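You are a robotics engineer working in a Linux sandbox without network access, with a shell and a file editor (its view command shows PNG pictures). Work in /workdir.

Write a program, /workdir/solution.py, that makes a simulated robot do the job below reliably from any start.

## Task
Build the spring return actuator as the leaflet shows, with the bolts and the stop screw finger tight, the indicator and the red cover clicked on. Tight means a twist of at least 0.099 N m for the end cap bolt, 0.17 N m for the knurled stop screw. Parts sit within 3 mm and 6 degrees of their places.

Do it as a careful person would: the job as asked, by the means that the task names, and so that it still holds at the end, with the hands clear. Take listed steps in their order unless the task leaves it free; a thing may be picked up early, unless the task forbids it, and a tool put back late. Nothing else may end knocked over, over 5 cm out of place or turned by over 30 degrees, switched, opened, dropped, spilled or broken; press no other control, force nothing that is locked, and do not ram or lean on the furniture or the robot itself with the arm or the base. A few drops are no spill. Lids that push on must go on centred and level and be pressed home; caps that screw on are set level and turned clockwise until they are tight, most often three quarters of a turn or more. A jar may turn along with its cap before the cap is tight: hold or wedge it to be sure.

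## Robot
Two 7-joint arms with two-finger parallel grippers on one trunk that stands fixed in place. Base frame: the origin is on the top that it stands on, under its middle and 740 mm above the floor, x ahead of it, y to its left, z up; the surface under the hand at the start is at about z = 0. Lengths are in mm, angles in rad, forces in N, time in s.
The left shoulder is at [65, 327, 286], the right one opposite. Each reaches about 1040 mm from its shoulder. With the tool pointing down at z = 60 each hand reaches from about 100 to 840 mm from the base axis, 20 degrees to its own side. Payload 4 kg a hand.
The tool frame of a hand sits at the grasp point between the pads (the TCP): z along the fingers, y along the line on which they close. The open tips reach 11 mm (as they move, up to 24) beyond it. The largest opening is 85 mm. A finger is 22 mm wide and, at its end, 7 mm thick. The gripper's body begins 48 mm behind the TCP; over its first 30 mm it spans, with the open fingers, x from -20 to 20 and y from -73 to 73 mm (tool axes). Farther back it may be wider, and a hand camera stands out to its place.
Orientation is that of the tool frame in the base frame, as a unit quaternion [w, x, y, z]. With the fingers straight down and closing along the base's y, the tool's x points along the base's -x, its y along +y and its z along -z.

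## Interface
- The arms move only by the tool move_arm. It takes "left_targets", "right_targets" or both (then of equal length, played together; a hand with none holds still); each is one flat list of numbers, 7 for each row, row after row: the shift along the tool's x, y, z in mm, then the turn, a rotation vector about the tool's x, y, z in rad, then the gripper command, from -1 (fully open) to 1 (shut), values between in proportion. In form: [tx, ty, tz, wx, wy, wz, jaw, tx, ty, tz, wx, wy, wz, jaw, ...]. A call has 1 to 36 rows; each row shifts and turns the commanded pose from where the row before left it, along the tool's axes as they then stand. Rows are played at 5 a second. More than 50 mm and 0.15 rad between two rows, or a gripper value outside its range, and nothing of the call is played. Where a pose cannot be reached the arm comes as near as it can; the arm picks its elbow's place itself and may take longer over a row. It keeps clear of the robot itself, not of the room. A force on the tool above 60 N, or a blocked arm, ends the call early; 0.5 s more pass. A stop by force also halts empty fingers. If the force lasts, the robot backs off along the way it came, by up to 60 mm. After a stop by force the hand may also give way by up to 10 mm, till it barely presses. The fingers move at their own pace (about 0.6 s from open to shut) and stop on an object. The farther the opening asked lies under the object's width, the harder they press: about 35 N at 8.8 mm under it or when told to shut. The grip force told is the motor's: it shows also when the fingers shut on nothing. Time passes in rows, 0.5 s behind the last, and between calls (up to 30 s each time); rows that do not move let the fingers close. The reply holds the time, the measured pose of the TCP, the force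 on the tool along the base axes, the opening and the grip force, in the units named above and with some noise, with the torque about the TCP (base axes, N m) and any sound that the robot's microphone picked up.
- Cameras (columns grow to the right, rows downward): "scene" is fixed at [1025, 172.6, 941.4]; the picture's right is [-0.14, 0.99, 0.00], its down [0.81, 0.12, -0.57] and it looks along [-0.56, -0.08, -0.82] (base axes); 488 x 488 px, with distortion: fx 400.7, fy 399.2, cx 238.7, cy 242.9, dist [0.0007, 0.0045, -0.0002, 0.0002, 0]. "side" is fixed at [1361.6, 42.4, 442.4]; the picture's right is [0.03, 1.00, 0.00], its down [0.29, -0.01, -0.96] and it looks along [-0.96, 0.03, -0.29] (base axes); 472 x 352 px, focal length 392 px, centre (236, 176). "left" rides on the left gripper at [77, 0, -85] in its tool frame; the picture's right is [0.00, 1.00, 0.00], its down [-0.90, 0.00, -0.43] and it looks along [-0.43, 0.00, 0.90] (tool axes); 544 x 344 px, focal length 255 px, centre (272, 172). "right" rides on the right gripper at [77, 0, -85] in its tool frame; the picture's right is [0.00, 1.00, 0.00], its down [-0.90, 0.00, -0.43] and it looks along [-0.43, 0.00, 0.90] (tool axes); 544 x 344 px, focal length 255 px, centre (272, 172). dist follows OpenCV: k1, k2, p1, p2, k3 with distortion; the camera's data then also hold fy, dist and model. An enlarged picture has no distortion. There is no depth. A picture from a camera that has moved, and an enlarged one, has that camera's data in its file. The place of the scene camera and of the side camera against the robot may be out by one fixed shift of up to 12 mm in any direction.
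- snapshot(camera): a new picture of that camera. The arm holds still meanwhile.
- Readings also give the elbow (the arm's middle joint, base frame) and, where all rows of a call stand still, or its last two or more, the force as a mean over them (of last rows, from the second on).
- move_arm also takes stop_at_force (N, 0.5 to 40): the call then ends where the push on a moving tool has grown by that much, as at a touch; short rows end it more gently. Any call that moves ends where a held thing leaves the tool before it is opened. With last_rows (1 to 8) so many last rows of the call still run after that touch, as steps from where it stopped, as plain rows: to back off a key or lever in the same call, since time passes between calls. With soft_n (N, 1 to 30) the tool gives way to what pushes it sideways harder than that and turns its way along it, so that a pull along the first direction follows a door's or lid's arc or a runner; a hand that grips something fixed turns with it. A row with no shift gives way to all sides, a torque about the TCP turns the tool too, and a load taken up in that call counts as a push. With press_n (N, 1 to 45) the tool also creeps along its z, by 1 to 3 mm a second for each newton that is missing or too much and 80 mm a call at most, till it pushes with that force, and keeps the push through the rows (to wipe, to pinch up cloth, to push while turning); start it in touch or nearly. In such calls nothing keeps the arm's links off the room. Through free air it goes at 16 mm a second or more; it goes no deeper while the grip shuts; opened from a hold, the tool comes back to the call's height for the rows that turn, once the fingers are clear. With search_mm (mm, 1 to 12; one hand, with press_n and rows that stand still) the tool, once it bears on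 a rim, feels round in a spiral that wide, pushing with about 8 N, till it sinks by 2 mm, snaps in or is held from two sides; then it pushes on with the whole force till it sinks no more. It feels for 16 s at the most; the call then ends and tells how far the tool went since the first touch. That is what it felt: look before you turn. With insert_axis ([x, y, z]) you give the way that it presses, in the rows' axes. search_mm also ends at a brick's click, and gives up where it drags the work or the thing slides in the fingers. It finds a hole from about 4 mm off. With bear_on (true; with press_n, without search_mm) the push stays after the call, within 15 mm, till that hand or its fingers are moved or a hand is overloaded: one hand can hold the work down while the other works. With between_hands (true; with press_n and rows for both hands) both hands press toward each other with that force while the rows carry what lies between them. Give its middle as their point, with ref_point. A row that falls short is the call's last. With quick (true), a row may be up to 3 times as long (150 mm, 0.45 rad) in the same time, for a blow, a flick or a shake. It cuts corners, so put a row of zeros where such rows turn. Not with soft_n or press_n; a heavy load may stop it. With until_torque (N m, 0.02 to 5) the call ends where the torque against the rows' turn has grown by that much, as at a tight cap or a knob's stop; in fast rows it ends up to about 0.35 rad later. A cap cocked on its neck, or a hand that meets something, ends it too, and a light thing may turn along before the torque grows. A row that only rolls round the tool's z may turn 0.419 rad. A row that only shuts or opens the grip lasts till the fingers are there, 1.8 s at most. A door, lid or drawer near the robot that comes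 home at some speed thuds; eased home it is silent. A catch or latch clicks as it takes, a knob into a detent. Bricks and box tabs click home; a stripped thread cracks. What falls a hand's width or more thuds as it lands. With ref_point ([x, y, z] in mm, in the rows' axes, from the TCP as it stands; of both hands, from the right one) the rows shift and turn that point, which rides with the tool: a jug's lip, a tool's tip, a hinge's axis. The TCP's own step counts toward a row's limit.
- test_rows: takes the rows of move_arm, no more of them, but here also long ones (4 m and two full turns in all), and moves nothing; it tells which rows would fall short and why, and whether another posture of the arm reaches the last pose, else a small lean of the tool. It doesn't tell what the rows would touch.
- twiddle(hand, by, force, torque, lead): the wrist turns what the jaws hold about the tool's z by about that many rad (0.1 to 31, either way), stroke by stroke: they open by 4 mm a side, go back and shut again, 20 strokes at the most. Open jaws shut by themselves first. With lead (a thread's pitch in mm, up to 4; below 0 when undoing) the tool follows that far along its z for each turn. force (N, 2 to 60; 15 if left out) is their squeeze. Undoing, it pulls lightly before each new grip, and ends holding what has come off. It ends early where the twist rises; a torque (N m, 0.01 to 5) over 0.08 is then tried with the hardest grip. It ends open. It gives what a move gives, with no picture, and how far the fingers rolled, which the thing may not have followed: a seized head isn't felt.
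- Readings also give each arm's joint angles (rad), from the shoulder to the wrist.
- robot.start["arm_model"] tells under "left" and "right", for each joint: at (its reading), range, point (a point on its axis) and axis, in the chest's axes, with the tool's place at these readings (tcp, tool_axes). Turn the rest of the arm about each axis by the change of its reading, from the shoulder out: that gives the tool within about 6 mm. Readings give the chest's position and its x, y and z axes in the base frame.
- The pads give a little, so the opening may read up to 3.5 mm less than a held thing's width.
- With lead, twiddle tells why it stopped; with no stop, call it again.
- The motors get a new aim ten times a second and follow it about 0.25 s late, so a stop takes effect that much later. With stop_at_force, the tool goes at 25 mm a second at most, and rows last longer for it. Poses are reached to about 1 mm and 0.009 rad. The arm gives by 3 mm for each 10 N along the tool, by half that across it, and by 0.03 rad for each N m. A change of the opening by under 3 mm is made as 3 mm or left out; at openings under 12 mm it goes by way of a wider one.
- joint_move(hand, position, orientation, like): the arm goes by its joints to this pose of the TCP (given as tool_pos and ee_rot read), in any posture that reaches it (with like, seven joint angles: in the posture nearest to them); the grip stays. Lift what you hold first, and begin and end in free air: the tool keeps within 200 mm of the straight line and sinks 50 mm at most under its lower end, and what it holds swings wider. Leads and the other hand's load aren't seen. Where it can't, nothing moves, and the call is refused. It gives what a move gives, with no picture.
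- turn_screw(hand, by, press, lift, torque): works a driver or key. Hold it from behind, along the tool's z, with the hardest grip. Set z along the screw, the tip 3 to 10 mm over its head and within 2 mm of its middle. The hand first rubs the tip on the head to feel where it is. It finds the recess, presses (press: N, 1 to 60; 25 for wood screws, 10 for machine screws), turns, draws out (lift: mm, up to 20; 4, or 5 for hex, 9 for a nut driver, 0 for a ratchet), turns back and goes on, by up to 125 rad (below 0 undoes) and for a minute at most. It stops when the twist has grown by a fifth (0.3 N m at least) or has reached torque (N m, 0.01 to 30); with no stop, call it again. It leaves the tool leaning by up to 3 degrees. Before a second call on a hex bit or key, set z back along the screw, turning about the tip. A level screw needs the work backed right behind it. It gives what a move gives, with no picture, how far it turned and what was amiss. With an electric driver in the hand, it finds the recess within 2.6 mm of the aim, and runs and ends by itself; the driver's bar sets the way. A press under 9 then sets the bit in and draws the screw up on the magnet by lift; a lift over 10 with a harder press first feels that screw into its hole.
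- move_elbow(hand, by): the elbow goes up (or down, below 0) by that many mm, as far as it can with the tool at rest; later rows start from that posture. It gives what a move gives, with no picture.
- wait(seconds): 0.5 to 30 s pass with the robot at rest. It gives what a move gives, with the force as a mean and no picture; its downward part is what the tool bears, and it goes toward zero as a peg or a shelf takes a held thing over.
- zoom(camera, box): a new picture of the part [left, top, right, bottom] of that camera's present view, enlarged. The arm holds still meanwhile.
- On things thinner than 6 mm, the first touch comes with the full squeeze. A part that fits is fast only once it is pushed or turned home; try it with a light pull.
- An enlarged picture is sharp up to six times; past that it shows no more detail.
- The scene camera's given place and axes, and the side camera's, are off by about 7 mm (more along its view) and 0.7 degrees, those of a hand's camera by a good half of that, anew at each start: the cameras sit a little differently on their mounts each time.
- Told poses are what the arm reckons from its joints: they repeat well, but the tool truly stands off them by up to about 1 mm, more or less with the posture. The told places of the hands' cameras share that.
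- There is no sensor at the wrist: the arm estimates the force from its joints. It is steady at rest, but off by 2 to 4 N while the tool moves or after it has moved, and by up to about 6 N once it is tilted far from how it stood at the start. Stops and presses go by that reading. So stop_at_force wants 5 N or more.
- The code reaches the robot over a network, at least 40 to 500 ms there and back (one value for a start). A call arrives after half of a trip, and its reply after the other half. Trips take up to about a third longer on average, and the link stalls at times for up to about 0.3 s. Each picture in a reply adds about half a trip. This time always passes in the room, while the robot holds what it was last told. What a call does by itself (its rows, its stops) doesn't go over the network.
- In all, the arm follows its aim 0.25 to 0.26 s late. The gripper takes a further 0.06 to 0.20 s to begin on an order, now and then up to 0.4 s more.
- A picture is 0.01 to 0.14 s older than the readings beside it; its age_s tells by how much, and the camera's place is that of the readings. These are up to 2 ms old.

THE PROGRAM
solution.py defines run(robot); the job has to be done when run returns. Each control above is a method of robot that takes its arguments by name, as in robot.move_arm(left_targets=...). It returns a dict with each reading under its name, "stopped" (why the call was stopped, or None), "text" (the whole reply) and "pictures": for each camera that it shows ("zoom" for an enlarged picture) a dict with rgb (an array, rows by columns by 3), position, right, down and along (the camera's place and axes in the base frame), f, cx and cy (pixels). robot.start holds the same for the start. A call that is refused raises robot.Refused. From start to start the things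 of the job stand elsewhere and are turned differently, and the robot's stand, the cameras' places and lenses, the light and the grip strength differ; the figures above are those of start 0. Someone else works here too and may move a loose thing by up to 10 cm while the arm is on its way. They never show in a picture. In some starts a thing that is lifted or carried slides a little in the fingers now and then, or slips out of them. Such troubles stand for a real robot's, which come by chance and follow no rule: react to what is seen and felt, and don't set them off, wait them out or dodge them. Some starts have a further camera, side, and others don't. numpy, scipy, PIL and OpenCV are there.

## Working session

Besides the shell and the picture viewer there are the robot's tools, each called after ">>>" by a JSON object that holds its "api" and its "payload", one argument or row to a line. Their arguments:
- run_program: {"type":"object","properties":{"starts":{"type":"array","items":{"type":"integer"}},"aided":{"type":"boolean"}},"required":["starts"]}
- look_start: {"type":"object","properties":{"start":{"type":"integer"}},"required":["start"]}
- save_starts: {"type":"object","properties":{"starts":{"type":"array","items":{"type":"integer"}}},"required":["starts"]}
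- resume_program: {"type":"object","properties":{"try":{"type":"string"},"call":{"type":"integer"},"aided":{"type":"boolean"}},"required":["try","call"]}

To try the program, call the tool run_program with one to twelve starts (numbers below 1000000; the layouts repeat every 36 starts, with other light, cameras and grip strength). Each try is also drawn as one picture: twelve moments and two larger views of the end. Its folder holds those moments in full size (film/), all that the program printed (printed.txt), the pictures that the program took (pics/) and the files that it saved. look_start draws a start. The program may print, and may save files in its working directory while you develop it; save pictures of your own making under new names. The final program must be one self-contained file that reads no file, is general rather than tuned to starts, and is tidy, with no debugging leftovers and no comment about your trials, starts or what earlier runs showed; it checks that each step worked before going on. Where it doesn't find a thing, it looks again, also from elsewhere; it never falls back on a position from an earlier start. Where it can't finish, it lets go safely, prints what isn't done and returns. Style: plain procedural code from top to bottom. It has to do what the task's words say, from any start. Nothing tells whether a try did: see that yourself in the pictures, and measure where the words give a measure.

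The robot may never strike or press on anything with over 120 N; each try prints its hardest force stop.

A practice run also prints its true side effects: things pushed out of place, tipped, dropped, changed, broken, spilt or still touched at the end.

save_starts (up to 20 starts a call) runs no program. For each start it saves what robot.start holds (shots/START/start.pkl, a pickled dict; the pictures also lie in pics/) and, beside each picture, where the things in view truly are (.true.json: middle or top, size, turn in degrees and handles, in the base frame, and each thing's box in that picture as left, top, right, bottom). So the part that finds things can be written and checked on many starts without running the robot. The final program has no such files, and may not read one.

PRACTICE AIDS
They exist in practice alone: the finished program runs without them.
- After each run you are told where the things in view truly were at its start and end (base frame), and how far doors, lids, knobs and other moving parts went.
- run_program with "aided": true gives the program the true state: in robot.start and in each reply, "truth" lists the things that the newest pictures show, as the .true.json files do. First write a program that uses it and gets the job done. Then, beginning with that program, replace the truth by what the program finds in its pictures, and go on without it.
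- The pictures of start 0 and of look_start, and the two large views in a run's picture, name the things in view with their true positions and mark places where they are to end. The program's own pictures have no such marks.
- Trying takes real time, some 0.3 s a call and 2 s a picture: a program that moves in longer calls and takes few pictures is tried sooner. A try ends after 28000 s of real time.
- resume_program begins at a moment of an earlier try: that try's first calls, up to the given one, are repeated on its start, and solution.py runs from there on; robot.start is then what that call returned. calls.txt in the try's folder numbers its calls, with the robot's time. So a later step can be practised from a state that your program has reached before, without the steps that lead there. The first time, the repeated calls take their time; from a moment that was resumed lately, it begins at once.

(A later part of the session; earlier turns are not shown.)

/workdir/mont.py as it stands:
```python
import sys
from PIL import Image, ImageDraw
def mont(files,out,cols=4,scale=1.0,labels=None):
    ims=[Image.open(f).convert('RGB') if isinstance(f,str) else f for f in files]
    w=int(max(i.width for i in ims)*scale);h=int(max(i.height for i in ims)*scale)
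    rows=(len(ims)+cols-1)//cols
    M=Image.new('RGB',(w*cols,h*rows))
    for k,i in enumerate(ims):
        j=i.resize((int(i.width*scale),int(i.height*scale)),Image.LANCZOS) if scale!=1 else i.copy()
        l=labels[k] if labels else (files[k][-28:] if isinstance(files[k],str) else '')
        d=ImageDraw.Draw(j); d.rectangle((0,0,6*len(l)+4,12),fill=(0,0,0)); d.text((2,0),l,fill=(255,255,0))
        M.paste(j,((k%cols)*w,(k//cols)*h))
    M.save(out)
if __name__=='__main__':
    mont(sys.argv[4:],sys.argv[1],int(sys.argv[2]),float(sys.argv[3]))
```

```bash
cd /workdir; head -34 runs/008_start0/printed.txt | sed 's/q=\[[^]]*\]//' | cut -c1-200; python3 mont.py v/a.png 5 0.7 runs/008_start0/pics/*zoom.png
```

```text
[4] pinion down t=16.5 p=[600.6 191.4  33.2] F=[-0.8 -0.6  1.2] w=31.2  err [-0.17 -0.33 -0.22] [-0.64  1.8  -2.47] 
[5] grip t=17.8 p=[600.5 191.3  33.4] F=[-1.2 -0.5  1.5] w=17.5   
34.6
[6] lift t=18.9 p=[600.3 191.9  93.1] F=[-0.4  1.8 -3.9] w=17.5   
[8] before t=21.2 p=[473.1  92.2 114.9] F=[ 1.4 -1.6 -4. ] w=17.5  err [-0.39 -0.53  0.48] [-0.78  1.48 -1.72] 
    -105.6 [   0.27 -105.27   99.78] [-1.34 -2.33 -4.6 ] None
    -96.1 [ -0.65 -96.15 100.08] [-0.57 -0.14 -5.  ] None
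    -86.7 [  0.34 -86.25 100.38] [ 0.49 -0.78 -1.7 ] None
    -77.2 [  0.06 -77.06  99.88] [-1.27 -1.56 -2.2 ] None
    -67.8 [  0.13 -67.65 100.08] [-1.84 -1.56 -4.4 ] None
    -58.3 [ -0.3  -57.75 100.08] [-0.78 -2.33 -3.6 ] None
    -48.9 [ -0.16 -48.28 100.08] [-1.48 -0.07 -3.7 ] None
    -39.4 [ -0.3  -38.24  99.88] [ 0.57 -1.84 -4.8 ] None
    -30.0 [ -0.23 -28.55 100.18] [-0.07 -0.92 -4.4 ] None
[21] open t=34.9 p=[412.6 153.5 114.7] F=[-0.4  0.7 -0.8] w=30.0   
  push [  0.27 -77.15   0.13] [-0.35 -2.47 -0.6 ] stopped in row 8 (left hand): the force on the tool changed by as much as was asked; the commanded pose now lies on the row's line, as far along as th
    >> stopped in row 8 (left hand): the force on the tool changed by as much as was asked; the commanded pose now lies on the row's line, as far along as the tool got
[31] bush down t=47.9 p=[622.3 252.2  36.3] F=[-0.6 -0.9 -1.4] w=47.5  err [ 0.1  -0.11  0.77] [-0.64  1.8  -2.47] 
[32] grip t=49.0 p=[622.2 252.4  34.8] F=[-0.4 -0.5 -0.4] w=33.1   
34.8
[33] lift t=50.0 p=[622.6 252.5  95.5] F=[ 1.  -1.4 -0.8] w=33.1   
[35] before t=52.4 p=[441.3 123.4 112.3] F=[ 1.1 -0.1  0.2] w=33.1  err [-0.59 -0.93 -0.23] [-3.22  0.73 -2.29] 
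    -86.4 [  0.13 -86.79 100.47] [-0.35 -1.34  0.4 ] None
    -80.9 [  0.41 -81.   100.07] [ 1.06 -0.49 -0.6 ] None
    -75.3 [  0.34 -75.69  99.37] [ 0.14 -0.99 -0.1 ] None
    -69.8 [ -0.08 -69.61  99.77] [-1.48 -0.21 -1.4 ] None
    -64.2 [ -0.08 -64.1   99.37] [-2.12 -1.13 -0.5 ] None
    -58.6 [ -0.01 -58.93  99.77] [-0.85 -0.85 -1.9 ] None
    -53.1 [ -0.01 -56.81  99.87] [-1.98 -6.51 -4.4 ] None
    -47.5 [ -0.37 -52.92  99.87] [-2.69 -9.33 -1.6 ] None
   press [ -1.15 -48.33 100.57] [-1.77 -1.48 -1.7 ] stopped in row 8 (left hand): it sank and bears again, or is held from two sides; the commanded pose is now the measured one
    >> the left tool went since the first touch: [-3.7, 2.7, 0.6] | stopped in row 8 (left hand): it sank and bears again, or is held from two sides; the commanded pose is now the measured one
[48] open t=75.7 p=[410.2 154.4 113. ] F=[-0.3 -1.6 -1.5] w=45.1   
[53] collar down t=82.1 p=[657.8 289.3  34.3] F=[-0.8 -0.5  1.2] w=45.1  err [-0.39 -0.57  0.34] [-0.5  -1.07 -1.13] 
```

View /workdir/v/a.png

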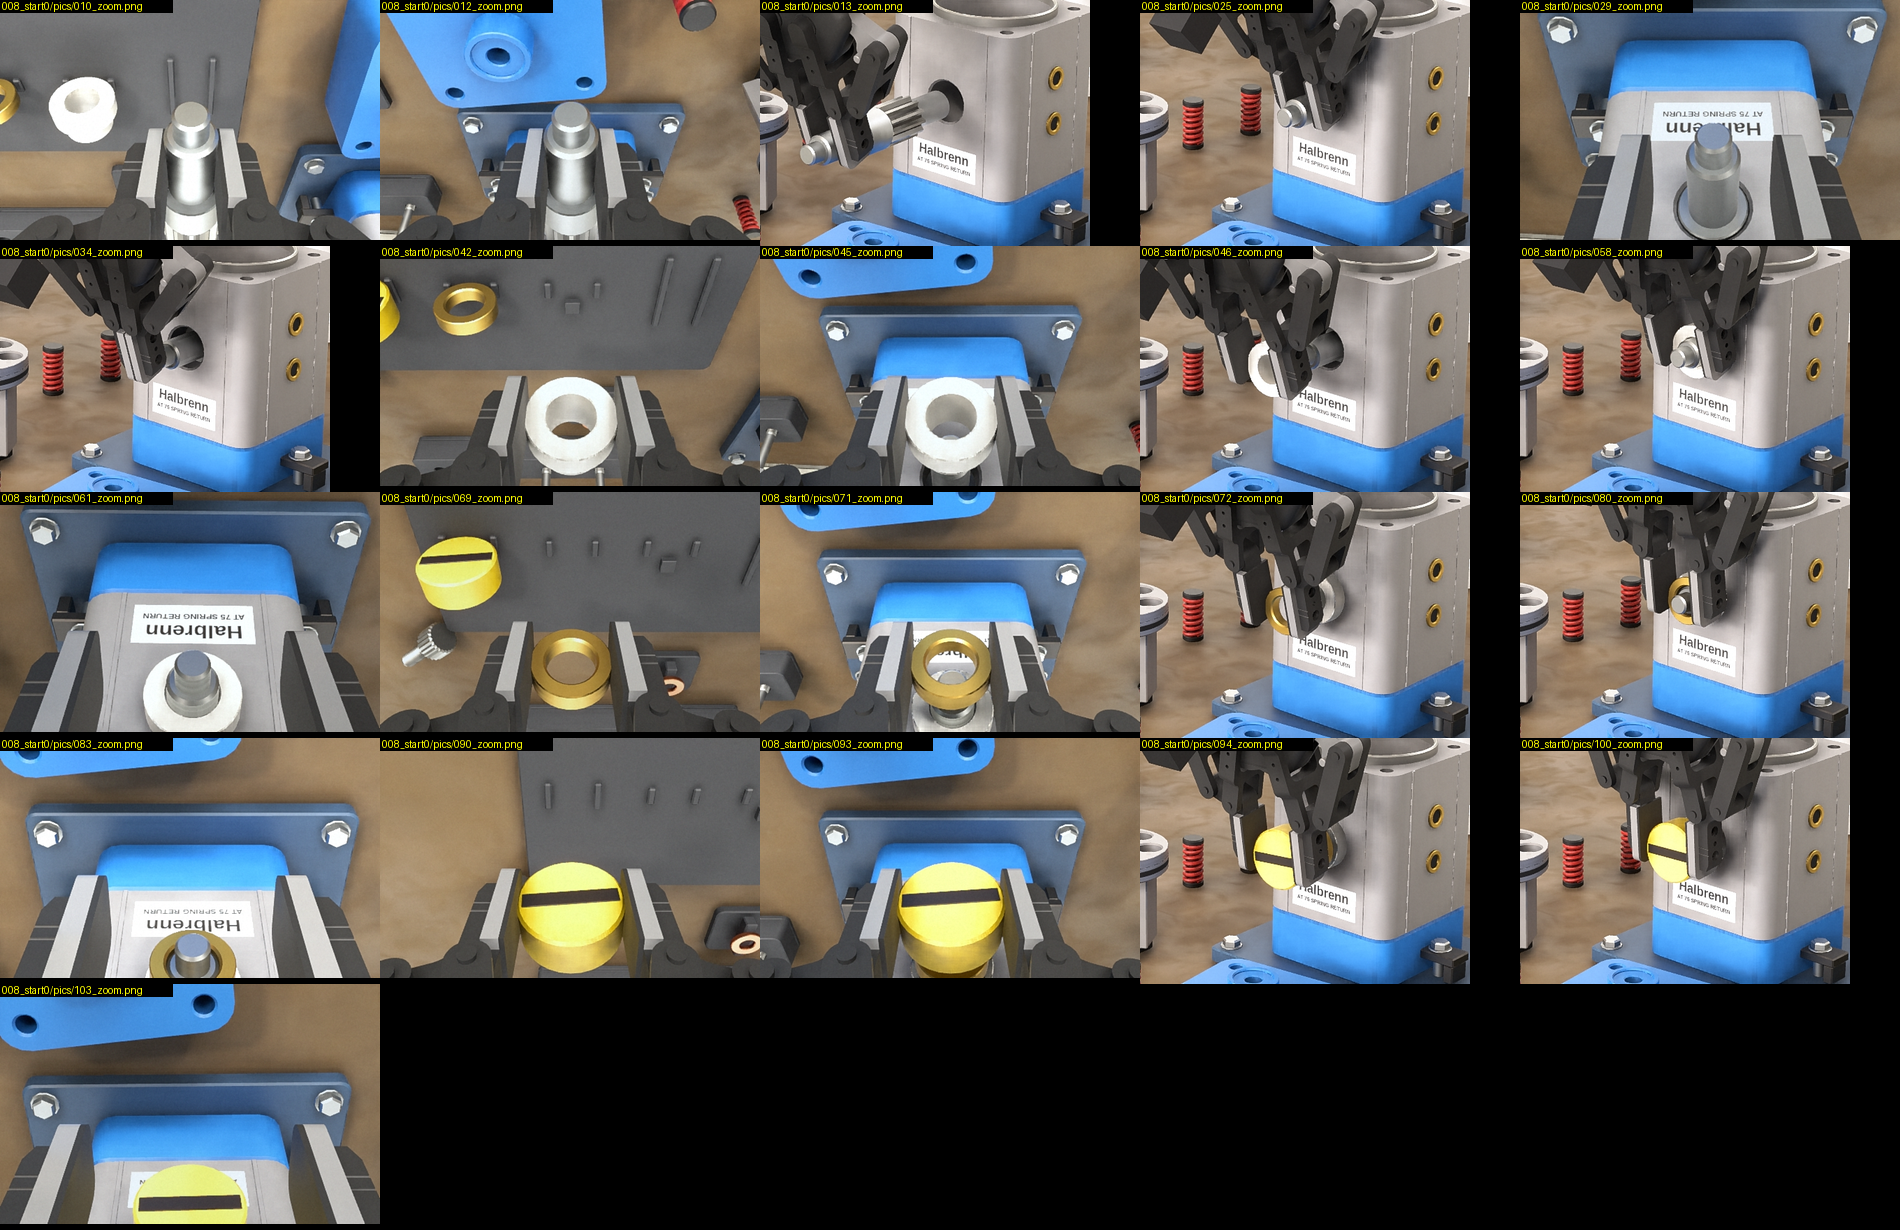

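```bash
cd /workdir; ls; cat mk.sh; wc -l src/* exp/* ana.py
```

```text
ana.py
cal0.npy
cal0.py
exp
lib0.py
mk.sh
mont.py
pics
runs
shots
sol.py
solution.py
src
start0
tab.py
v
#!/bin/bash
# mk.sh exp/file.py : dev build ; mk.sh : final build
cd /workdir
if [ -z "$1" ]; then cat src/*.py > solution.py; else cat src/*.py exp/dev.py "$@" > solution.py; fi
cat src/*.py > sol.py
python3 -c "import ast;ast.parse(open('solution.py').read())"
  209 src/10_base.py
  210 src/20_vision.py
   37 exp/dev.py
   22 exp/e1.py
   17 exp/e2.py
   32 exp/e3.py
   58 ana.py
  585 total
```

```bash
cd /workdir; cat src/10_base.py
```

```text
import cv2
import numpy as np
from scipy import ndimage
from scipy.optimize import least_squares
from scipy.spatial.transform import Rotation

# ---------------------------------------------------------------- geometry

EX, EY, EZ = np.eye(3)
S = {}  # what the program knows: newest readings, calibration, places of things


class Trouble(Exception):
    """A step that could not be done."""


def vec(*values):
    return np.array(values, float)


def unit(v):
    return np.asarray(v, float) / np.linalg.norm(v)


def turn(rotvec):
    return cv2.Rodrigues(np.asarray(rotvec, float))[0]


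def rotvec(R):
    return Rotation.from_matrix(R).as_rotvec()


def about(axis, degrees):
    return turn(axis * np.radians(degrees))


def heading(degrees):
    return about(EZ, degrees) @ EX


def azimuth(v):
    return np.degrees(np.arctan2(v[1], v[0]))


def angle_between(a, b):
    return np.degrees(np.arccos(np.clip(unit(a) @ unit(b), -1, 1)))


def wrap(angle, period=360.0):
    return (angle + period / 2) % period - period / 2


def frame(z, x):
    """Axes with the given z, and x as near the given one as can be."""
    z = unit(z)
    x = unit(x - z * (x @ z))
    return np.column_stack([x, np.cross(z, x), z])


def compose(a, b):
    return a[0] + a[1] @ b[0], a[1] @ b[1]


def inverse(a):
    return -a[1].T @ a[0], a[1].T


def moved(pose, shift):
    return pose[0] + shift, pose[1]


def tool_down(az, lean=0.0):
    """Fingers down, the camera's side towards az; a lean points the fingers away from that side."""
    return frame(-EZ, heading(az)) @ about(EY, -lean)


# ---------------------------------------------------------------- the arms

SHOULDER = {"left": vec(60, 330, 285.6), "right": vec(60, -330, 285.6)}
JOINT_SIGNS = {"left": vec(-1, 1, 1, 1, 1, 1, 1), "right": vec(1, 1, -1, 1, -1, 1, -1)}
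JOINT_LIMITS = vec(3.054, 2.199, 3.054, 2.53, 3.054, 2.042, 3.054)
UPPER_ARM, FOREARM, HAND_LENGTH = 420.8, 314.4, 309.5
CAMERA_PLACE, CAMERA_AXIS = vec(77, 0, -84), unit([-0.431, 0, 0.902])


def arm_points(hand, joints):
    """Elbow, wrist and tool pose at these joint angles."""
    R, reached = np.eye(3), [SHOULDER[hand]]
    for k, angle in enumerate(JOINT_SIGNS[hand] * joints):
        R = R @ turn((EY if k % 2 else EZ) * angle)
        if k % 2:
            reached.append(reached[-1] + R[:, 2] * (UPPER_ARM, FOREARM, HAND_LENGTH)[k // 2])
    return reached[1], reached[2], (reached[3], R @ about(EZ, 180))


def postures(hand, pose, swivels=(0, -15, 15, -30, 30, -45, 45, -60, 60)):
    """Elbow-up postures that reach a pose, as (cost, joint angles), best first."""
    span = pose[0] - pose[1][:, 2] * HAND_LENGTH - SHOULDER[hand]
    d = np.linalg.norm(span)
    if not 270 < d < UPPER_ARM + FOREARM - 8:
        return []
    along = (UPPER_ARM ** 2 - FOREARM ** 2 + d * d) / (2 * d)
    out = np.sqrt(UPPER_ARM ** 2 - along ** 2)
    up = frame(span, EZ)[:, 0]
    found = []
    for swivel in swivels:
        upper = span / d * along + about(span / d, swivel) @ up * out
        lean = np.arccos(upper[2] / UPPER_ARM)
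        first = np.arctan2(upper[1], upper[0])
        if upper[:2] @ span[:2] < 0:
            first, lean = wrap(first + np.pi, 2 * np.pi), -lean
        R = turn(EZ * first) @ turn(EY * lean)
        fore = R.T @ (span - upper)
        third, fourth = np.arctan2(fore[1], fore[0]), np.arccos(fore[2] / FOREARM)
        W = (R @ turn(EZ * third) @ turn(EY * fourth)).T @ pose[1] @ about(EZ, 180)
        for flip in (1, -1):
            joints = JOINT_SIGNS[hand] * vec(
                first, lean, third, fourth, np.arctan2(flip * W[1, 2], flip * W[0, 2]),
                flip * np.arccos(np.clip(W[2, 2], -1, 1)), np.arctan2(flip * W[2, 1], -flip * W[2, 0]))
            room = JOINT_LIMITS - np.abs(joints)
            if room.min() > 0.06:
                cost = (swivel / 40) ** 2 + np.sum(np.maximum(0, 0.4 - room) ** 2) * 20
                cost += 0.3 * joints[4] ** 2 + 8 * max(0, 0.45 - abs(joints[5])) + 8 * max(0, 0.55 - fourth)
                found.append((cost, joints))
    return sorted(found, key=lambda entry: entry[0])


def reach_cost(hand, pose):
    found = postures(hand, pose)
    return found[0][0] if found else np.inf


def call(name, **arguments):
    reply = getattr(S["robot"], name)(**arguments)
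    S["now"].update({key: value for key, value in reply.items() if key != "pictures"})
    return reply


def tool(hand):
    w, x, y, z = S["now"][hand + "_ee_rot"]
    return vec(*S["now"][hand + "_tool_pos"]), Rotation.from_quat([x, y, z, w]).as_matrix()


def opening(hand):
    return S["now"][hand + "_width"]


def force(hand):
    return vec(*S["now"][hand + "_ft_force"])


def joint_angles(hand):
    return vec(*S["now"][hand + "_joint angles"])


def tip_reach(width):
    """How far the finger tips stand beyond the TCP at an opening."""
    return np.sqrt(57.5 ** 2 - (width / 2 - 5.5) ** 2) - 33.0


def rows_between(start, end, step=45.0, twist=0.14):
    spin = rotvec(start[1].T @ end[1])
    n = int(max(1, np.ceil(np.linalg.norm(end[0] - start[0]) / step), np.ceil(np.linalg.norm(spin) / twist)))
    return [[*((start[1] @ turn(spin * k / n)).T @ (end[0] - start[0]) / n), *(spin / n)] for k in range(n)]


def play(hand, rows, **options):
    """Plays rows, and keeps track of the commanded pose."""
    for first in range(0, len(rows), 36):
        some = rows[first:first + 36]
        flat = [float(value) for row in some for value in (*row, S["jaw"][hand])]
        reply = call("move_arm", **{hand + "_targets": flat}, **options)
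        for row in some:
            S["aim"][hand] = compose(S["aim"][hand], (vec(*row[:3]), turn(row[3:])))
        if reply["stopped"] or "press_n" in options or "soft_n" in options:
            S["aim"][hand] = tool(hand)
        if reply["stopped"]:
            break
    return reply


def line(hand, *poses, step=45.0, **options):
    """Moves the tool in straight lines through the poses."""
    rows, here = [], S["aim"][hand]
    for pose in poses:
        rows += rows_between(here, pose, step)
        here = pose
    return play(hand, rows, **options)


def set_jaws(hand, width):
    """Drives the fingers to an opening; at 0 they grip with their whole force."""
    S["jaw"][hand] = float(np.clip(1 - 2 * width / 85, -1, 1))
    return play(hand, [[0] * 6])


def by_joints(hand, pose, joints):
    x, y, z, w = Rotation.from_matrix(pose[1]).as_quat().tolist()
    reply = call("joint_move", hand=hand, position=pose[0].tolist(), orientation=[w, x, y, z], like=joints.tolist())
    S["aim"][hand] = tool(hand) if reply["stopped"] else pose
    return reply


def begin(robot):
    S.clear()
    S.update(robot=robot, now={key: value for key, value in robot.start.items() if key != "pictures"},
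             jaw={"left": -1.0, "right": -1.0}, camera_error={"left": np.zeros(6), "right": np.zeros(6)})
    S["aim"] = {hand: tool(hand) for hand in SHOULDER}
```

```bash
cd /workdir; cat src/20_vision.py; cat exp/dev.py; cat exp/e3.py
```

```text
# ---------------------------------------------------------------- pictures and outlines

def place_camera(pic, error):
    """Puts a picture's camera where it truly is: its told place, corrected by the calibration."""
    pic["at"], pic["axes"] = compose(pic["told"], (error[:3], turn(error[3:])))


def picture(raw, error=np.zeros(6), fingers=()):
    U, _, Vt = np.linalg.svd(np.column_stack([raw["right"], raw["down"], raw["along"]]))
    pic = {"rgb": raw["rgb"].astype(np.float32), "told": (vec(*raw["position"]), U @ Vt), "f": raw["f"],
           "centre": vec(raw["cx"], raw["cy"]) - 0.5, "fingers": list(fingers), "slopes": {}}
    place_camera(pic, error)
    return pic


def project(pic, X):
    Y = (X - pic["at"]) @ pic["axes"]
    return Y[..., :2] / np.maximum(Y[..., 2:], 1.0) * pic["f"] + pic["centre"]


def rays(pic, uv):
    xy = (np.asarray(uv, float) - pic["centre"]) / pic["f"]
    return np.concatenate([xy, np.ones_like(xy[..., :1])], -1) @ pic["axes"].T


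def on_level(pic, uv, z):
    d = rays(pic, uv)
    return pic["at"] + d * (z - pic["at"][2]) / d[..., 2:]


def inside(pic, uv, margin=0):
    height, width = pic["rgb"].shape[:2]
    return (uv.min(-1) >= margin) & (uv[..., 0] <= width - 1 - margin) & (uv[..., 1] <= height - 1 - margin)


def sample(image, uv):
    uv = np.asarray(uv, np.float32)
    flat = uv.reshape(-1, 2)
    padded = np.concatenate([flat, np.zeros((-len(flat) % 256, 2), np.float32)]).reshape(-1, 256, 2)
    values = cv2.remap(image, padded, None, cv2.INTER_LINEAR, borderMode=cv2.BORDER_REPLICATE)
    return values.reshape(-1, *image.shape[2:])[:len(flat)].reshape(uv.shape[:-1] + image.shape[2:])


def slopes(pic, blur):
    """The colour structure tensor (xx, xy, yy) of a picture, evened out between dark and bright."""
    blur = round(float(blur) * 2) / 2
    if blur not in pic["slopes"]:
        smooth = cv2.GaussianBlur(np.sqrt(pic["rgb"] + 12) * 22, (0, 0), max(blur, 0.7))
        gx, gy = (cv2.Sobel(smooth, cv2.CV_32F, dx, 1 - dx) * max(blur, 1.0) / 8 for dx in (1, 0))
        pic["slopes"][blur] = np.dstack([(gx * gx).mean(2), (gx * gy).mean(2), (gy * gy).mean(2)])
    return pic["slopes"][blur]


def shape(rings=(), lines=(), rounds=(), boxes=(), tubes=(), spacing=1.5):
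    """A thing's looks. Rings are (x, y, z, r), rounds solid cylinders (x, y, z0, z1, r), tubes (z, r, thickness)."""
    points, tangents = [np.zeros((0, 3))], [np.zeros((0, 3))]
    for x, y, z, r in rings:
        a = np.linspace(0, 2 * np.pi, max(16, int(2 * np.pi * r / spacing)), endpoint=False)
        points.append(np.column_stack([x + r * np.cos(a), y + r * np.sin(a), np.full_like(a, z)]))
        tangents.append(np.column_stack([-np.sin(a), np.cos(a), 0 * a]))
    for a, b in lines:
        a, b = vec(*a), vec(*b)
        n = max(2, int(np.linalg.norm(b - a) / spacing))
        points.append(a + np.outer((np.arange(n) + 0.5) / n, b - a))
        tangents.append(np.tile(unit(b - a), (n, 1)))
    return {"points": np.concatenate(points), "tangents": np.concatenate(tangents), "rounds": list(rounds),
            "boxes": [(vec(*lo), vec(*hi)) for lo, hi in boxes], "tubes": list(tubes), "spacing": spacing}


def hidden(form, pose, X, eye, slack=0.15):
    """Which of the points X the solids of a thing hide from the eye."""
    P = (X - pose[0]) @ pose[1]
    D = (eye - pose[0]) @ pose[1] - P
    D[np.abs(D) < 1e-9] = 1e-9
    hit = np.zeros(len(X), bool)
    for x, y, z0, z1, r in form["rounds"]:
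        ends = np.sort((vec(z0 + slack, z1 - slack) - P[:, 2:]) / D[:, 2:], axis=1)
        off = P[:, :2] - (x, y)
        a, b = (D[:, :2] ** 2).sum(1), (off * D[:, :2]).sum(1)
        square = b * b - a * ((off ** 2).sum(1) - (r - slack) ** 2)
        root = np.sqrt(np.maximum(square, 0))
        enter, leave = np.maximum((-b - root) / a, ends[:, 0]), np.minimum((-b + root) / a, ends[:, 1])
        hit |= (square > 0) & (enter < leave) & (leave > 0) & (enter < 1)
    for lo, hi in form["boxes"]:
        ends = np.sort(np.stack([(lo + slack - P) / D, (hi - slack - P) / D]), axis=0)
        enter, leave = ends[0].max(1), ends[1].min(1)
        hit |= (enter < leave) & (leave > 0) & (enter < 1)
    return hit


def outline(form, pose, pic, blockers=()):
    """Points on the edges of a thing that a picture can show, and their directions, in the thing's own frame."""
    eye = (pic["at"] - pose[0]) @ pose[1]
    points, tangents = [form["points"]], [form["tangents"]]
    for x, y, z0, z1, r in form["rounds"]:
        off = eye[:2] - (x, y)
        if z1 - z0 > 2 and np.hypot(*off) > 2 * r and form.get("walls", True):
            n = max(2, int((z1 - z0) / form["spacing"]))
            z = z0 + (z1 - z0) * (np.arange(n) + 0.5) / n
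            for side in (-1, 1):
                a = np.arctan2(off[1], off[0]) + side * np.arccos(r / np.hypot(*off))
                points.append(np.column_stack([np.full(n, x + r * np.cos(a)), np.full(n, y + r * np.sin(a)), z]))
                tangents.append(np.tile(EZ, (n, 1)))
    for z, r, thickness in form["tubes"]:
        core = shape(rings=[(0, 0, z, r)], spacing=form["spacing"])
        across = np.cross(core["tangents"], eye - core["points"])
        across *= thickness / 2 / np.linalg.norm(across, axis=1)[:, None]
        points += [core["points"] + across, core["points"] - across]
        tangents += [core["tangents"]] * 2
    points, tangents = np.concatenate(points), np.concatenate(tangents)
    X = points @ pose[1].T + pose[0]
    seen = inside(pic, project(pic, X), 3) & ~hidden(form, pose, X, pic["at"])
    for other, other_pose in [*pic["fingers"], *blockers]:
        seen &= ~hidden(other, other_pose, X, pic["at"])
    return points[seen], tangents[seen]


def traced(pic, pose, points, tangents):
    """Where outline points fall in a picture, the normals there, and the pixels to a millimetre."""
    X = points @ pose[1].T + pose[0]
    uv = project(pic, X)
    along = project(pic, X + 0.1 * tangents @ pose[1].T) - uv
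    normal = along[:, ::-1] * (1, -1) / (np.linalg.norm(along, axis=1)[:, None] + 1e-9)
    return uv, normal, pic["f"] / np.maximum((X - pic["at"]) @ pic["axes"][:, 2], 1.0)


def across_edge(tensor, normal):
    nx, ny = normal[..., 0], normal[..., 1]
    return tensor[..., 0] * nx * nx + 2 * tensor[..., 1] * nx * ny + tensor[..., 2] * ny * ny


def agreement(pic, uv, normal, blur):
    """From -1 to 1: how well the picture's edges run as the outline does."""
    tensor = sample(slopes(pic, blur), uv)
    total = tensor[..., 0] + tensor[..., 2]
    return (2 * across_edge(tensor, normal) - total) / (total + 16.0)


def nearest_edges(pic, uv, normal, reach):
    """How far along each normal the likeliest edge lies (pixels), and a weight for it."""
    steps = np.linspace(-1, 1, 21) * (reach + 1)
    tensor = sample(slopes(pic, max(1.0, min(reach / 5, 2.5))), uv[:, None] + steps[:, None] * normal[:, None])
    across = across_edge(tensor, normal[:, None])
    strength = np.sqrt(np.maximum(across, 0))
    left, mid, right = strength[:, :-2], strength[:, 1:-1], strength[:, 2:]
    aligned = (across > 0.8 * (tensor[..., 0] + tensor[..., 2]))[:, 1:-1]
    worth = np.where((mid >= left) & (mid > right) & aligned, mid ** 2 / (mid ** 2 + 12.0), 0)
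    best = np.argmax(worth * mid ** 0.25 * np.exp(-0.8 * (steps[1:-1] / reach) ** 2), axis=1)
    at = np.arange(len(uv)), best
    fine = 0.5 * (left[at] - right[at]) / np.minimum(left[at] - 2 * mid[at] + right[at], -1e-6)
    return steps[1:-1][best] + np.clip(fine, -0.5, 0.5) * (steps[1] - steps[0]), worth[at]


def freedom(shifts=(), turns=()):
    """The ways a pose may be off: shifts (mm) and turns (degrees), each as long as its likely error."""
    return np.array([[*s, 0, 0, 0] for s in shifts] + [[0, 0, 0, *np.radians(t)] for t in turns], float)


def nudged(pose, twist):
    return pose[0] + twist[:3], turn(twist[3:]) @ pose[1]


def fit(form, pose, pics, free, reach=2.0, blockers=()):
    """Draws a thing's pose onto the edges in the pictures. Gives the pose and the share of its outline that fits."""
    x, share, start = np.zeros(len(free)), 0.0, pose
    for span in np.geomspace(max(reach, 0.4), 0.3, 7):
        A, b, weights, fits = [], [], [], []
        for pic in pics:
            points, tangents = outline(form, pose, pic, blockers)
            if len(points) < 8:
                continue
            uv, normal, scale = traced(pic, pose, points, tangents)
            pixels = max(span * np.median(scale), 1.5)
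            offset, weight = nearest_edges(pic, uv, normal, pixels)
            tried = [nudged(pose, way * 1e-3) for way in free]
            A.append(np.column_stack([((project(pic, points @ R.T + p) - uv) * normal).sum(1) * 1e3
                                      for p, R in tried]) / pixels)
            b.append(offset / pixels)
            weights.append(weight)
            fits.append(np.clip(2 * weight, 0, 1) * (np.abs(offset) < 0.75 * pixels))
        if not A:
            return start, 0.0
        A, b, weights, share = np.concatenate(A), np.concatenate(b), np.concatenate(weights), np.concatenate(fits).mean()
        step = np.zeros(len(free))
        for _ in range(5):
            w = weights / (1 + ((b - A @ step) / 0.4) ** 2) ** 2
            step = np.linalg.solve((A.T * w) @ A + np.eye(len(free)), (A.T * w) @ b - x)
        x += step
        pose = nudged(start, x @ free)
    return pose, share


def scan(form, poses, pic, ways, reach, blockers=(), step=None):
    """Tries each pose at a grid of shifts along two ways; gives (score, pose) for each, best first."""
    step = step or max(0.7, reach / 14)
    side = np.arange(-np.ceil(reach / step), np.ceil(reach / step) + 1) * step
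    shifts = (side[:, None, None] * ways[0] + side[None, :, None] * ways[1]).reshape(-1, 3)
    found = []
    for pose in poses:
        points, tangents = outline(form, pose, pic, blockers)
        if len(points) < 8:
            continue
        keep = np.unique(np.linspace(0, len(points) - 1, 260).astype(int))
        _, normal, scale = traced(pic, pose, points[keep], tangents[keep])
        uv = project(pic, points[keep] @ pose[1].T + pose[0] + shifts[:, None])
        score = (agreement(pic, uv, normal, np.clip(0.45 * step * np.median(scale), 1, 5)) * inside(pic, uv)).mean(1)
        found.append((score.max(), moved(pose, shifts[score.argmax()])))
    return sorted(found, key=lambda entry: -entry[0])


# ================= dev only
import pickle, time, sys
np.set_printoptions(precision=2, suppress=True, linewidth=200)
_call = call
LOG = []
def call(name, **a):
    r = _call(name, **a)
    n = S['ncall'] = S.get('ncall', 0) + 1
    LOG.append(dict(n=n, name=name, args=a, text=r.get('text'), stopped=r.get('stopped'), truth=r.get('truth'), now={k: v for k, v in S['now'].items() if k not in ('arm_model', 'text', 'truth')}))
    return r
def dump():
    pickle.dump(LOG, open('log.pkl', 'wb'))
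def st(h, tag='', want=None):
    p, R = tool(h)
    e = '' if want is None else f"err {p-want[0]} {rotvec(R@want[1].T)*1000}"
    print(f"[{S.get('ncall',0)}] {tag} t={S['now']['clock']} p={p} F={force(h)} w={opening(h)} q={joint_angles(h)} {e} {S['now'].get('stopped') or ''}")
def viewpose(P, az, lean, dist):
    R = tool_down(az, lean); return np.asarray(P, float) - R @ (CAMERA_PLACE + CAMERA_AXIS * dist), R
def rawzoom(h, z=3, c=(272, 172)):
    w, hh = 272 / z, 172 / z
    return call('zoom', camera=h, box=[c[0] - w, c[1] - hh, c[0] + w, c[1] + hh])['pictures']['zoom']
def jm(h, pose):
    f = postures(h, pose)
    if not f:
        print('unreachable', pose[0]); return False
    try:
        by_joints(h, pose, f[0][1])
    except S['robot'].Refused as e:
        print('refused', e); return False
    return True
def side(P, z=6, cam='side'):
    raw = S['start_pics'][cam]; uv = project(picture(raw), np.asarray(P, float)); h, w = raw['rgb'].shape[:2]
    return call('zoom', camera=cam, box=[uv[0]-w/2/z, uv[1]-h/2/z, uv[0]+w/2/z, uv[1]+h/2/z])['pictures']['zoom']
def extra(r):
    t = [l for l in r['text'].split('\n') if not l.startswith(('left_', 'right_', 'chest', 'clock', 'left joints', 'right joints'))]
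    if t: print('    >>', ' | '.join(t))
B0=(vec(364.87,201.35,-1),about(EZ,45))
def b(*p): return B0[0]+B0[1]@vec(*p)
def toB(p): return (p-B0[0])@B0[1]
V=B0[1][:,1]
def run(robot):
    begin(robot); S['start_pics']=robot.start['pictures']; t0=time.time()
    jm('right',(vec(350,-380,330),tool_down(0))); h='left'
    for name,P,wd,lean,gv,v0,v1 in (('pinion',b(160,-135,19),17.6,20,-33,-115,-30),('bush',b(218,-129,23),33.4,20,-12,-92,-47.5),('collar',b(270,-135,20.7),29.4,15,-6,-85,-62.5),('indicator',b(324,-135,24.7),37.4,10,-3,-89,-75)):
        R=tool_down(315,lean); depth=tip_reach(wd)-(9 if name!='pinion' else 8)
        off=V*gv-R[:,2]*depth
        if name in('bush','collar'): off=off+R[:,0]*0
        G=(P+off,R)
        jm(h,moved(G,EZ*110)); set_jaws(h,wd+14)
        r=line(h,moved(G,EZ*25),G,step=25); st(h,name+' down',G)
        r=set_jaws(h,0); st(h,'grip'); extra(r); print(S['now']['left_finger_force'])
        line(h,moved(G,EZ*60)); st(h,'lift'); rawzoom(h,2,(272,200))
        T=lambda v:(b(0,v,100)+off,R)
        line(h,moved(G,EZ*90),T(v0-15),T(v0)); st(h,'before',T(v0)); rawzoom(h,2,(272,200)); side(b(0,-70,100))
        for v in np.linspace(v0,v1,int((v1-v0)/(10 if name=='pinion' else 6))+2)[1:]:
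            r=line(h,T(v),step=4,stop_at_force=15); print('   ',round(v,1),toB(tool(h)[0]-off),force(h)@B0[1],r['stopped']); extra(r)
            if r['stopped']: break
        if name!='pinion':
            r=play(h,[[0]*6]*8,press_n=25 if name!='indicator' else 40,insert_axis=(R.T@V).tolist(),search_mm=3); print('   press',toB(tool(h)[0]-off),force(h)@B0[1],r['stopped']); extra(r)
        side(b(0,-70,100))
        set_jaws(h,wd+12); st(h,'open')
        line(h,moved(S['aim'][h],-V*30+EZ*0),moved(S['aim'][h],-V*50+EZ*30)); rawzoom(h,3,(272,200))
        if name=='pinion':
            set_jaws(h,0); Q=lambda v:(b(0,v-11,100)-R[:,2]*17,R)
            line(h,moved(Q(-105),EZ*30),Q(-100)); 
            r=line(h,Q(-70),step=4,stop_at_force=12); print('  push',toB(tool(h)[0]-Q(0)[0]+b(0,0,0)),force(h)@B0[1],r['stopped']); extra(r); side(b(0,-70,100))
            line(h,Q(-110),moved(Q(-110),EZ*40))
    print(time.time()-t0); dump()
```

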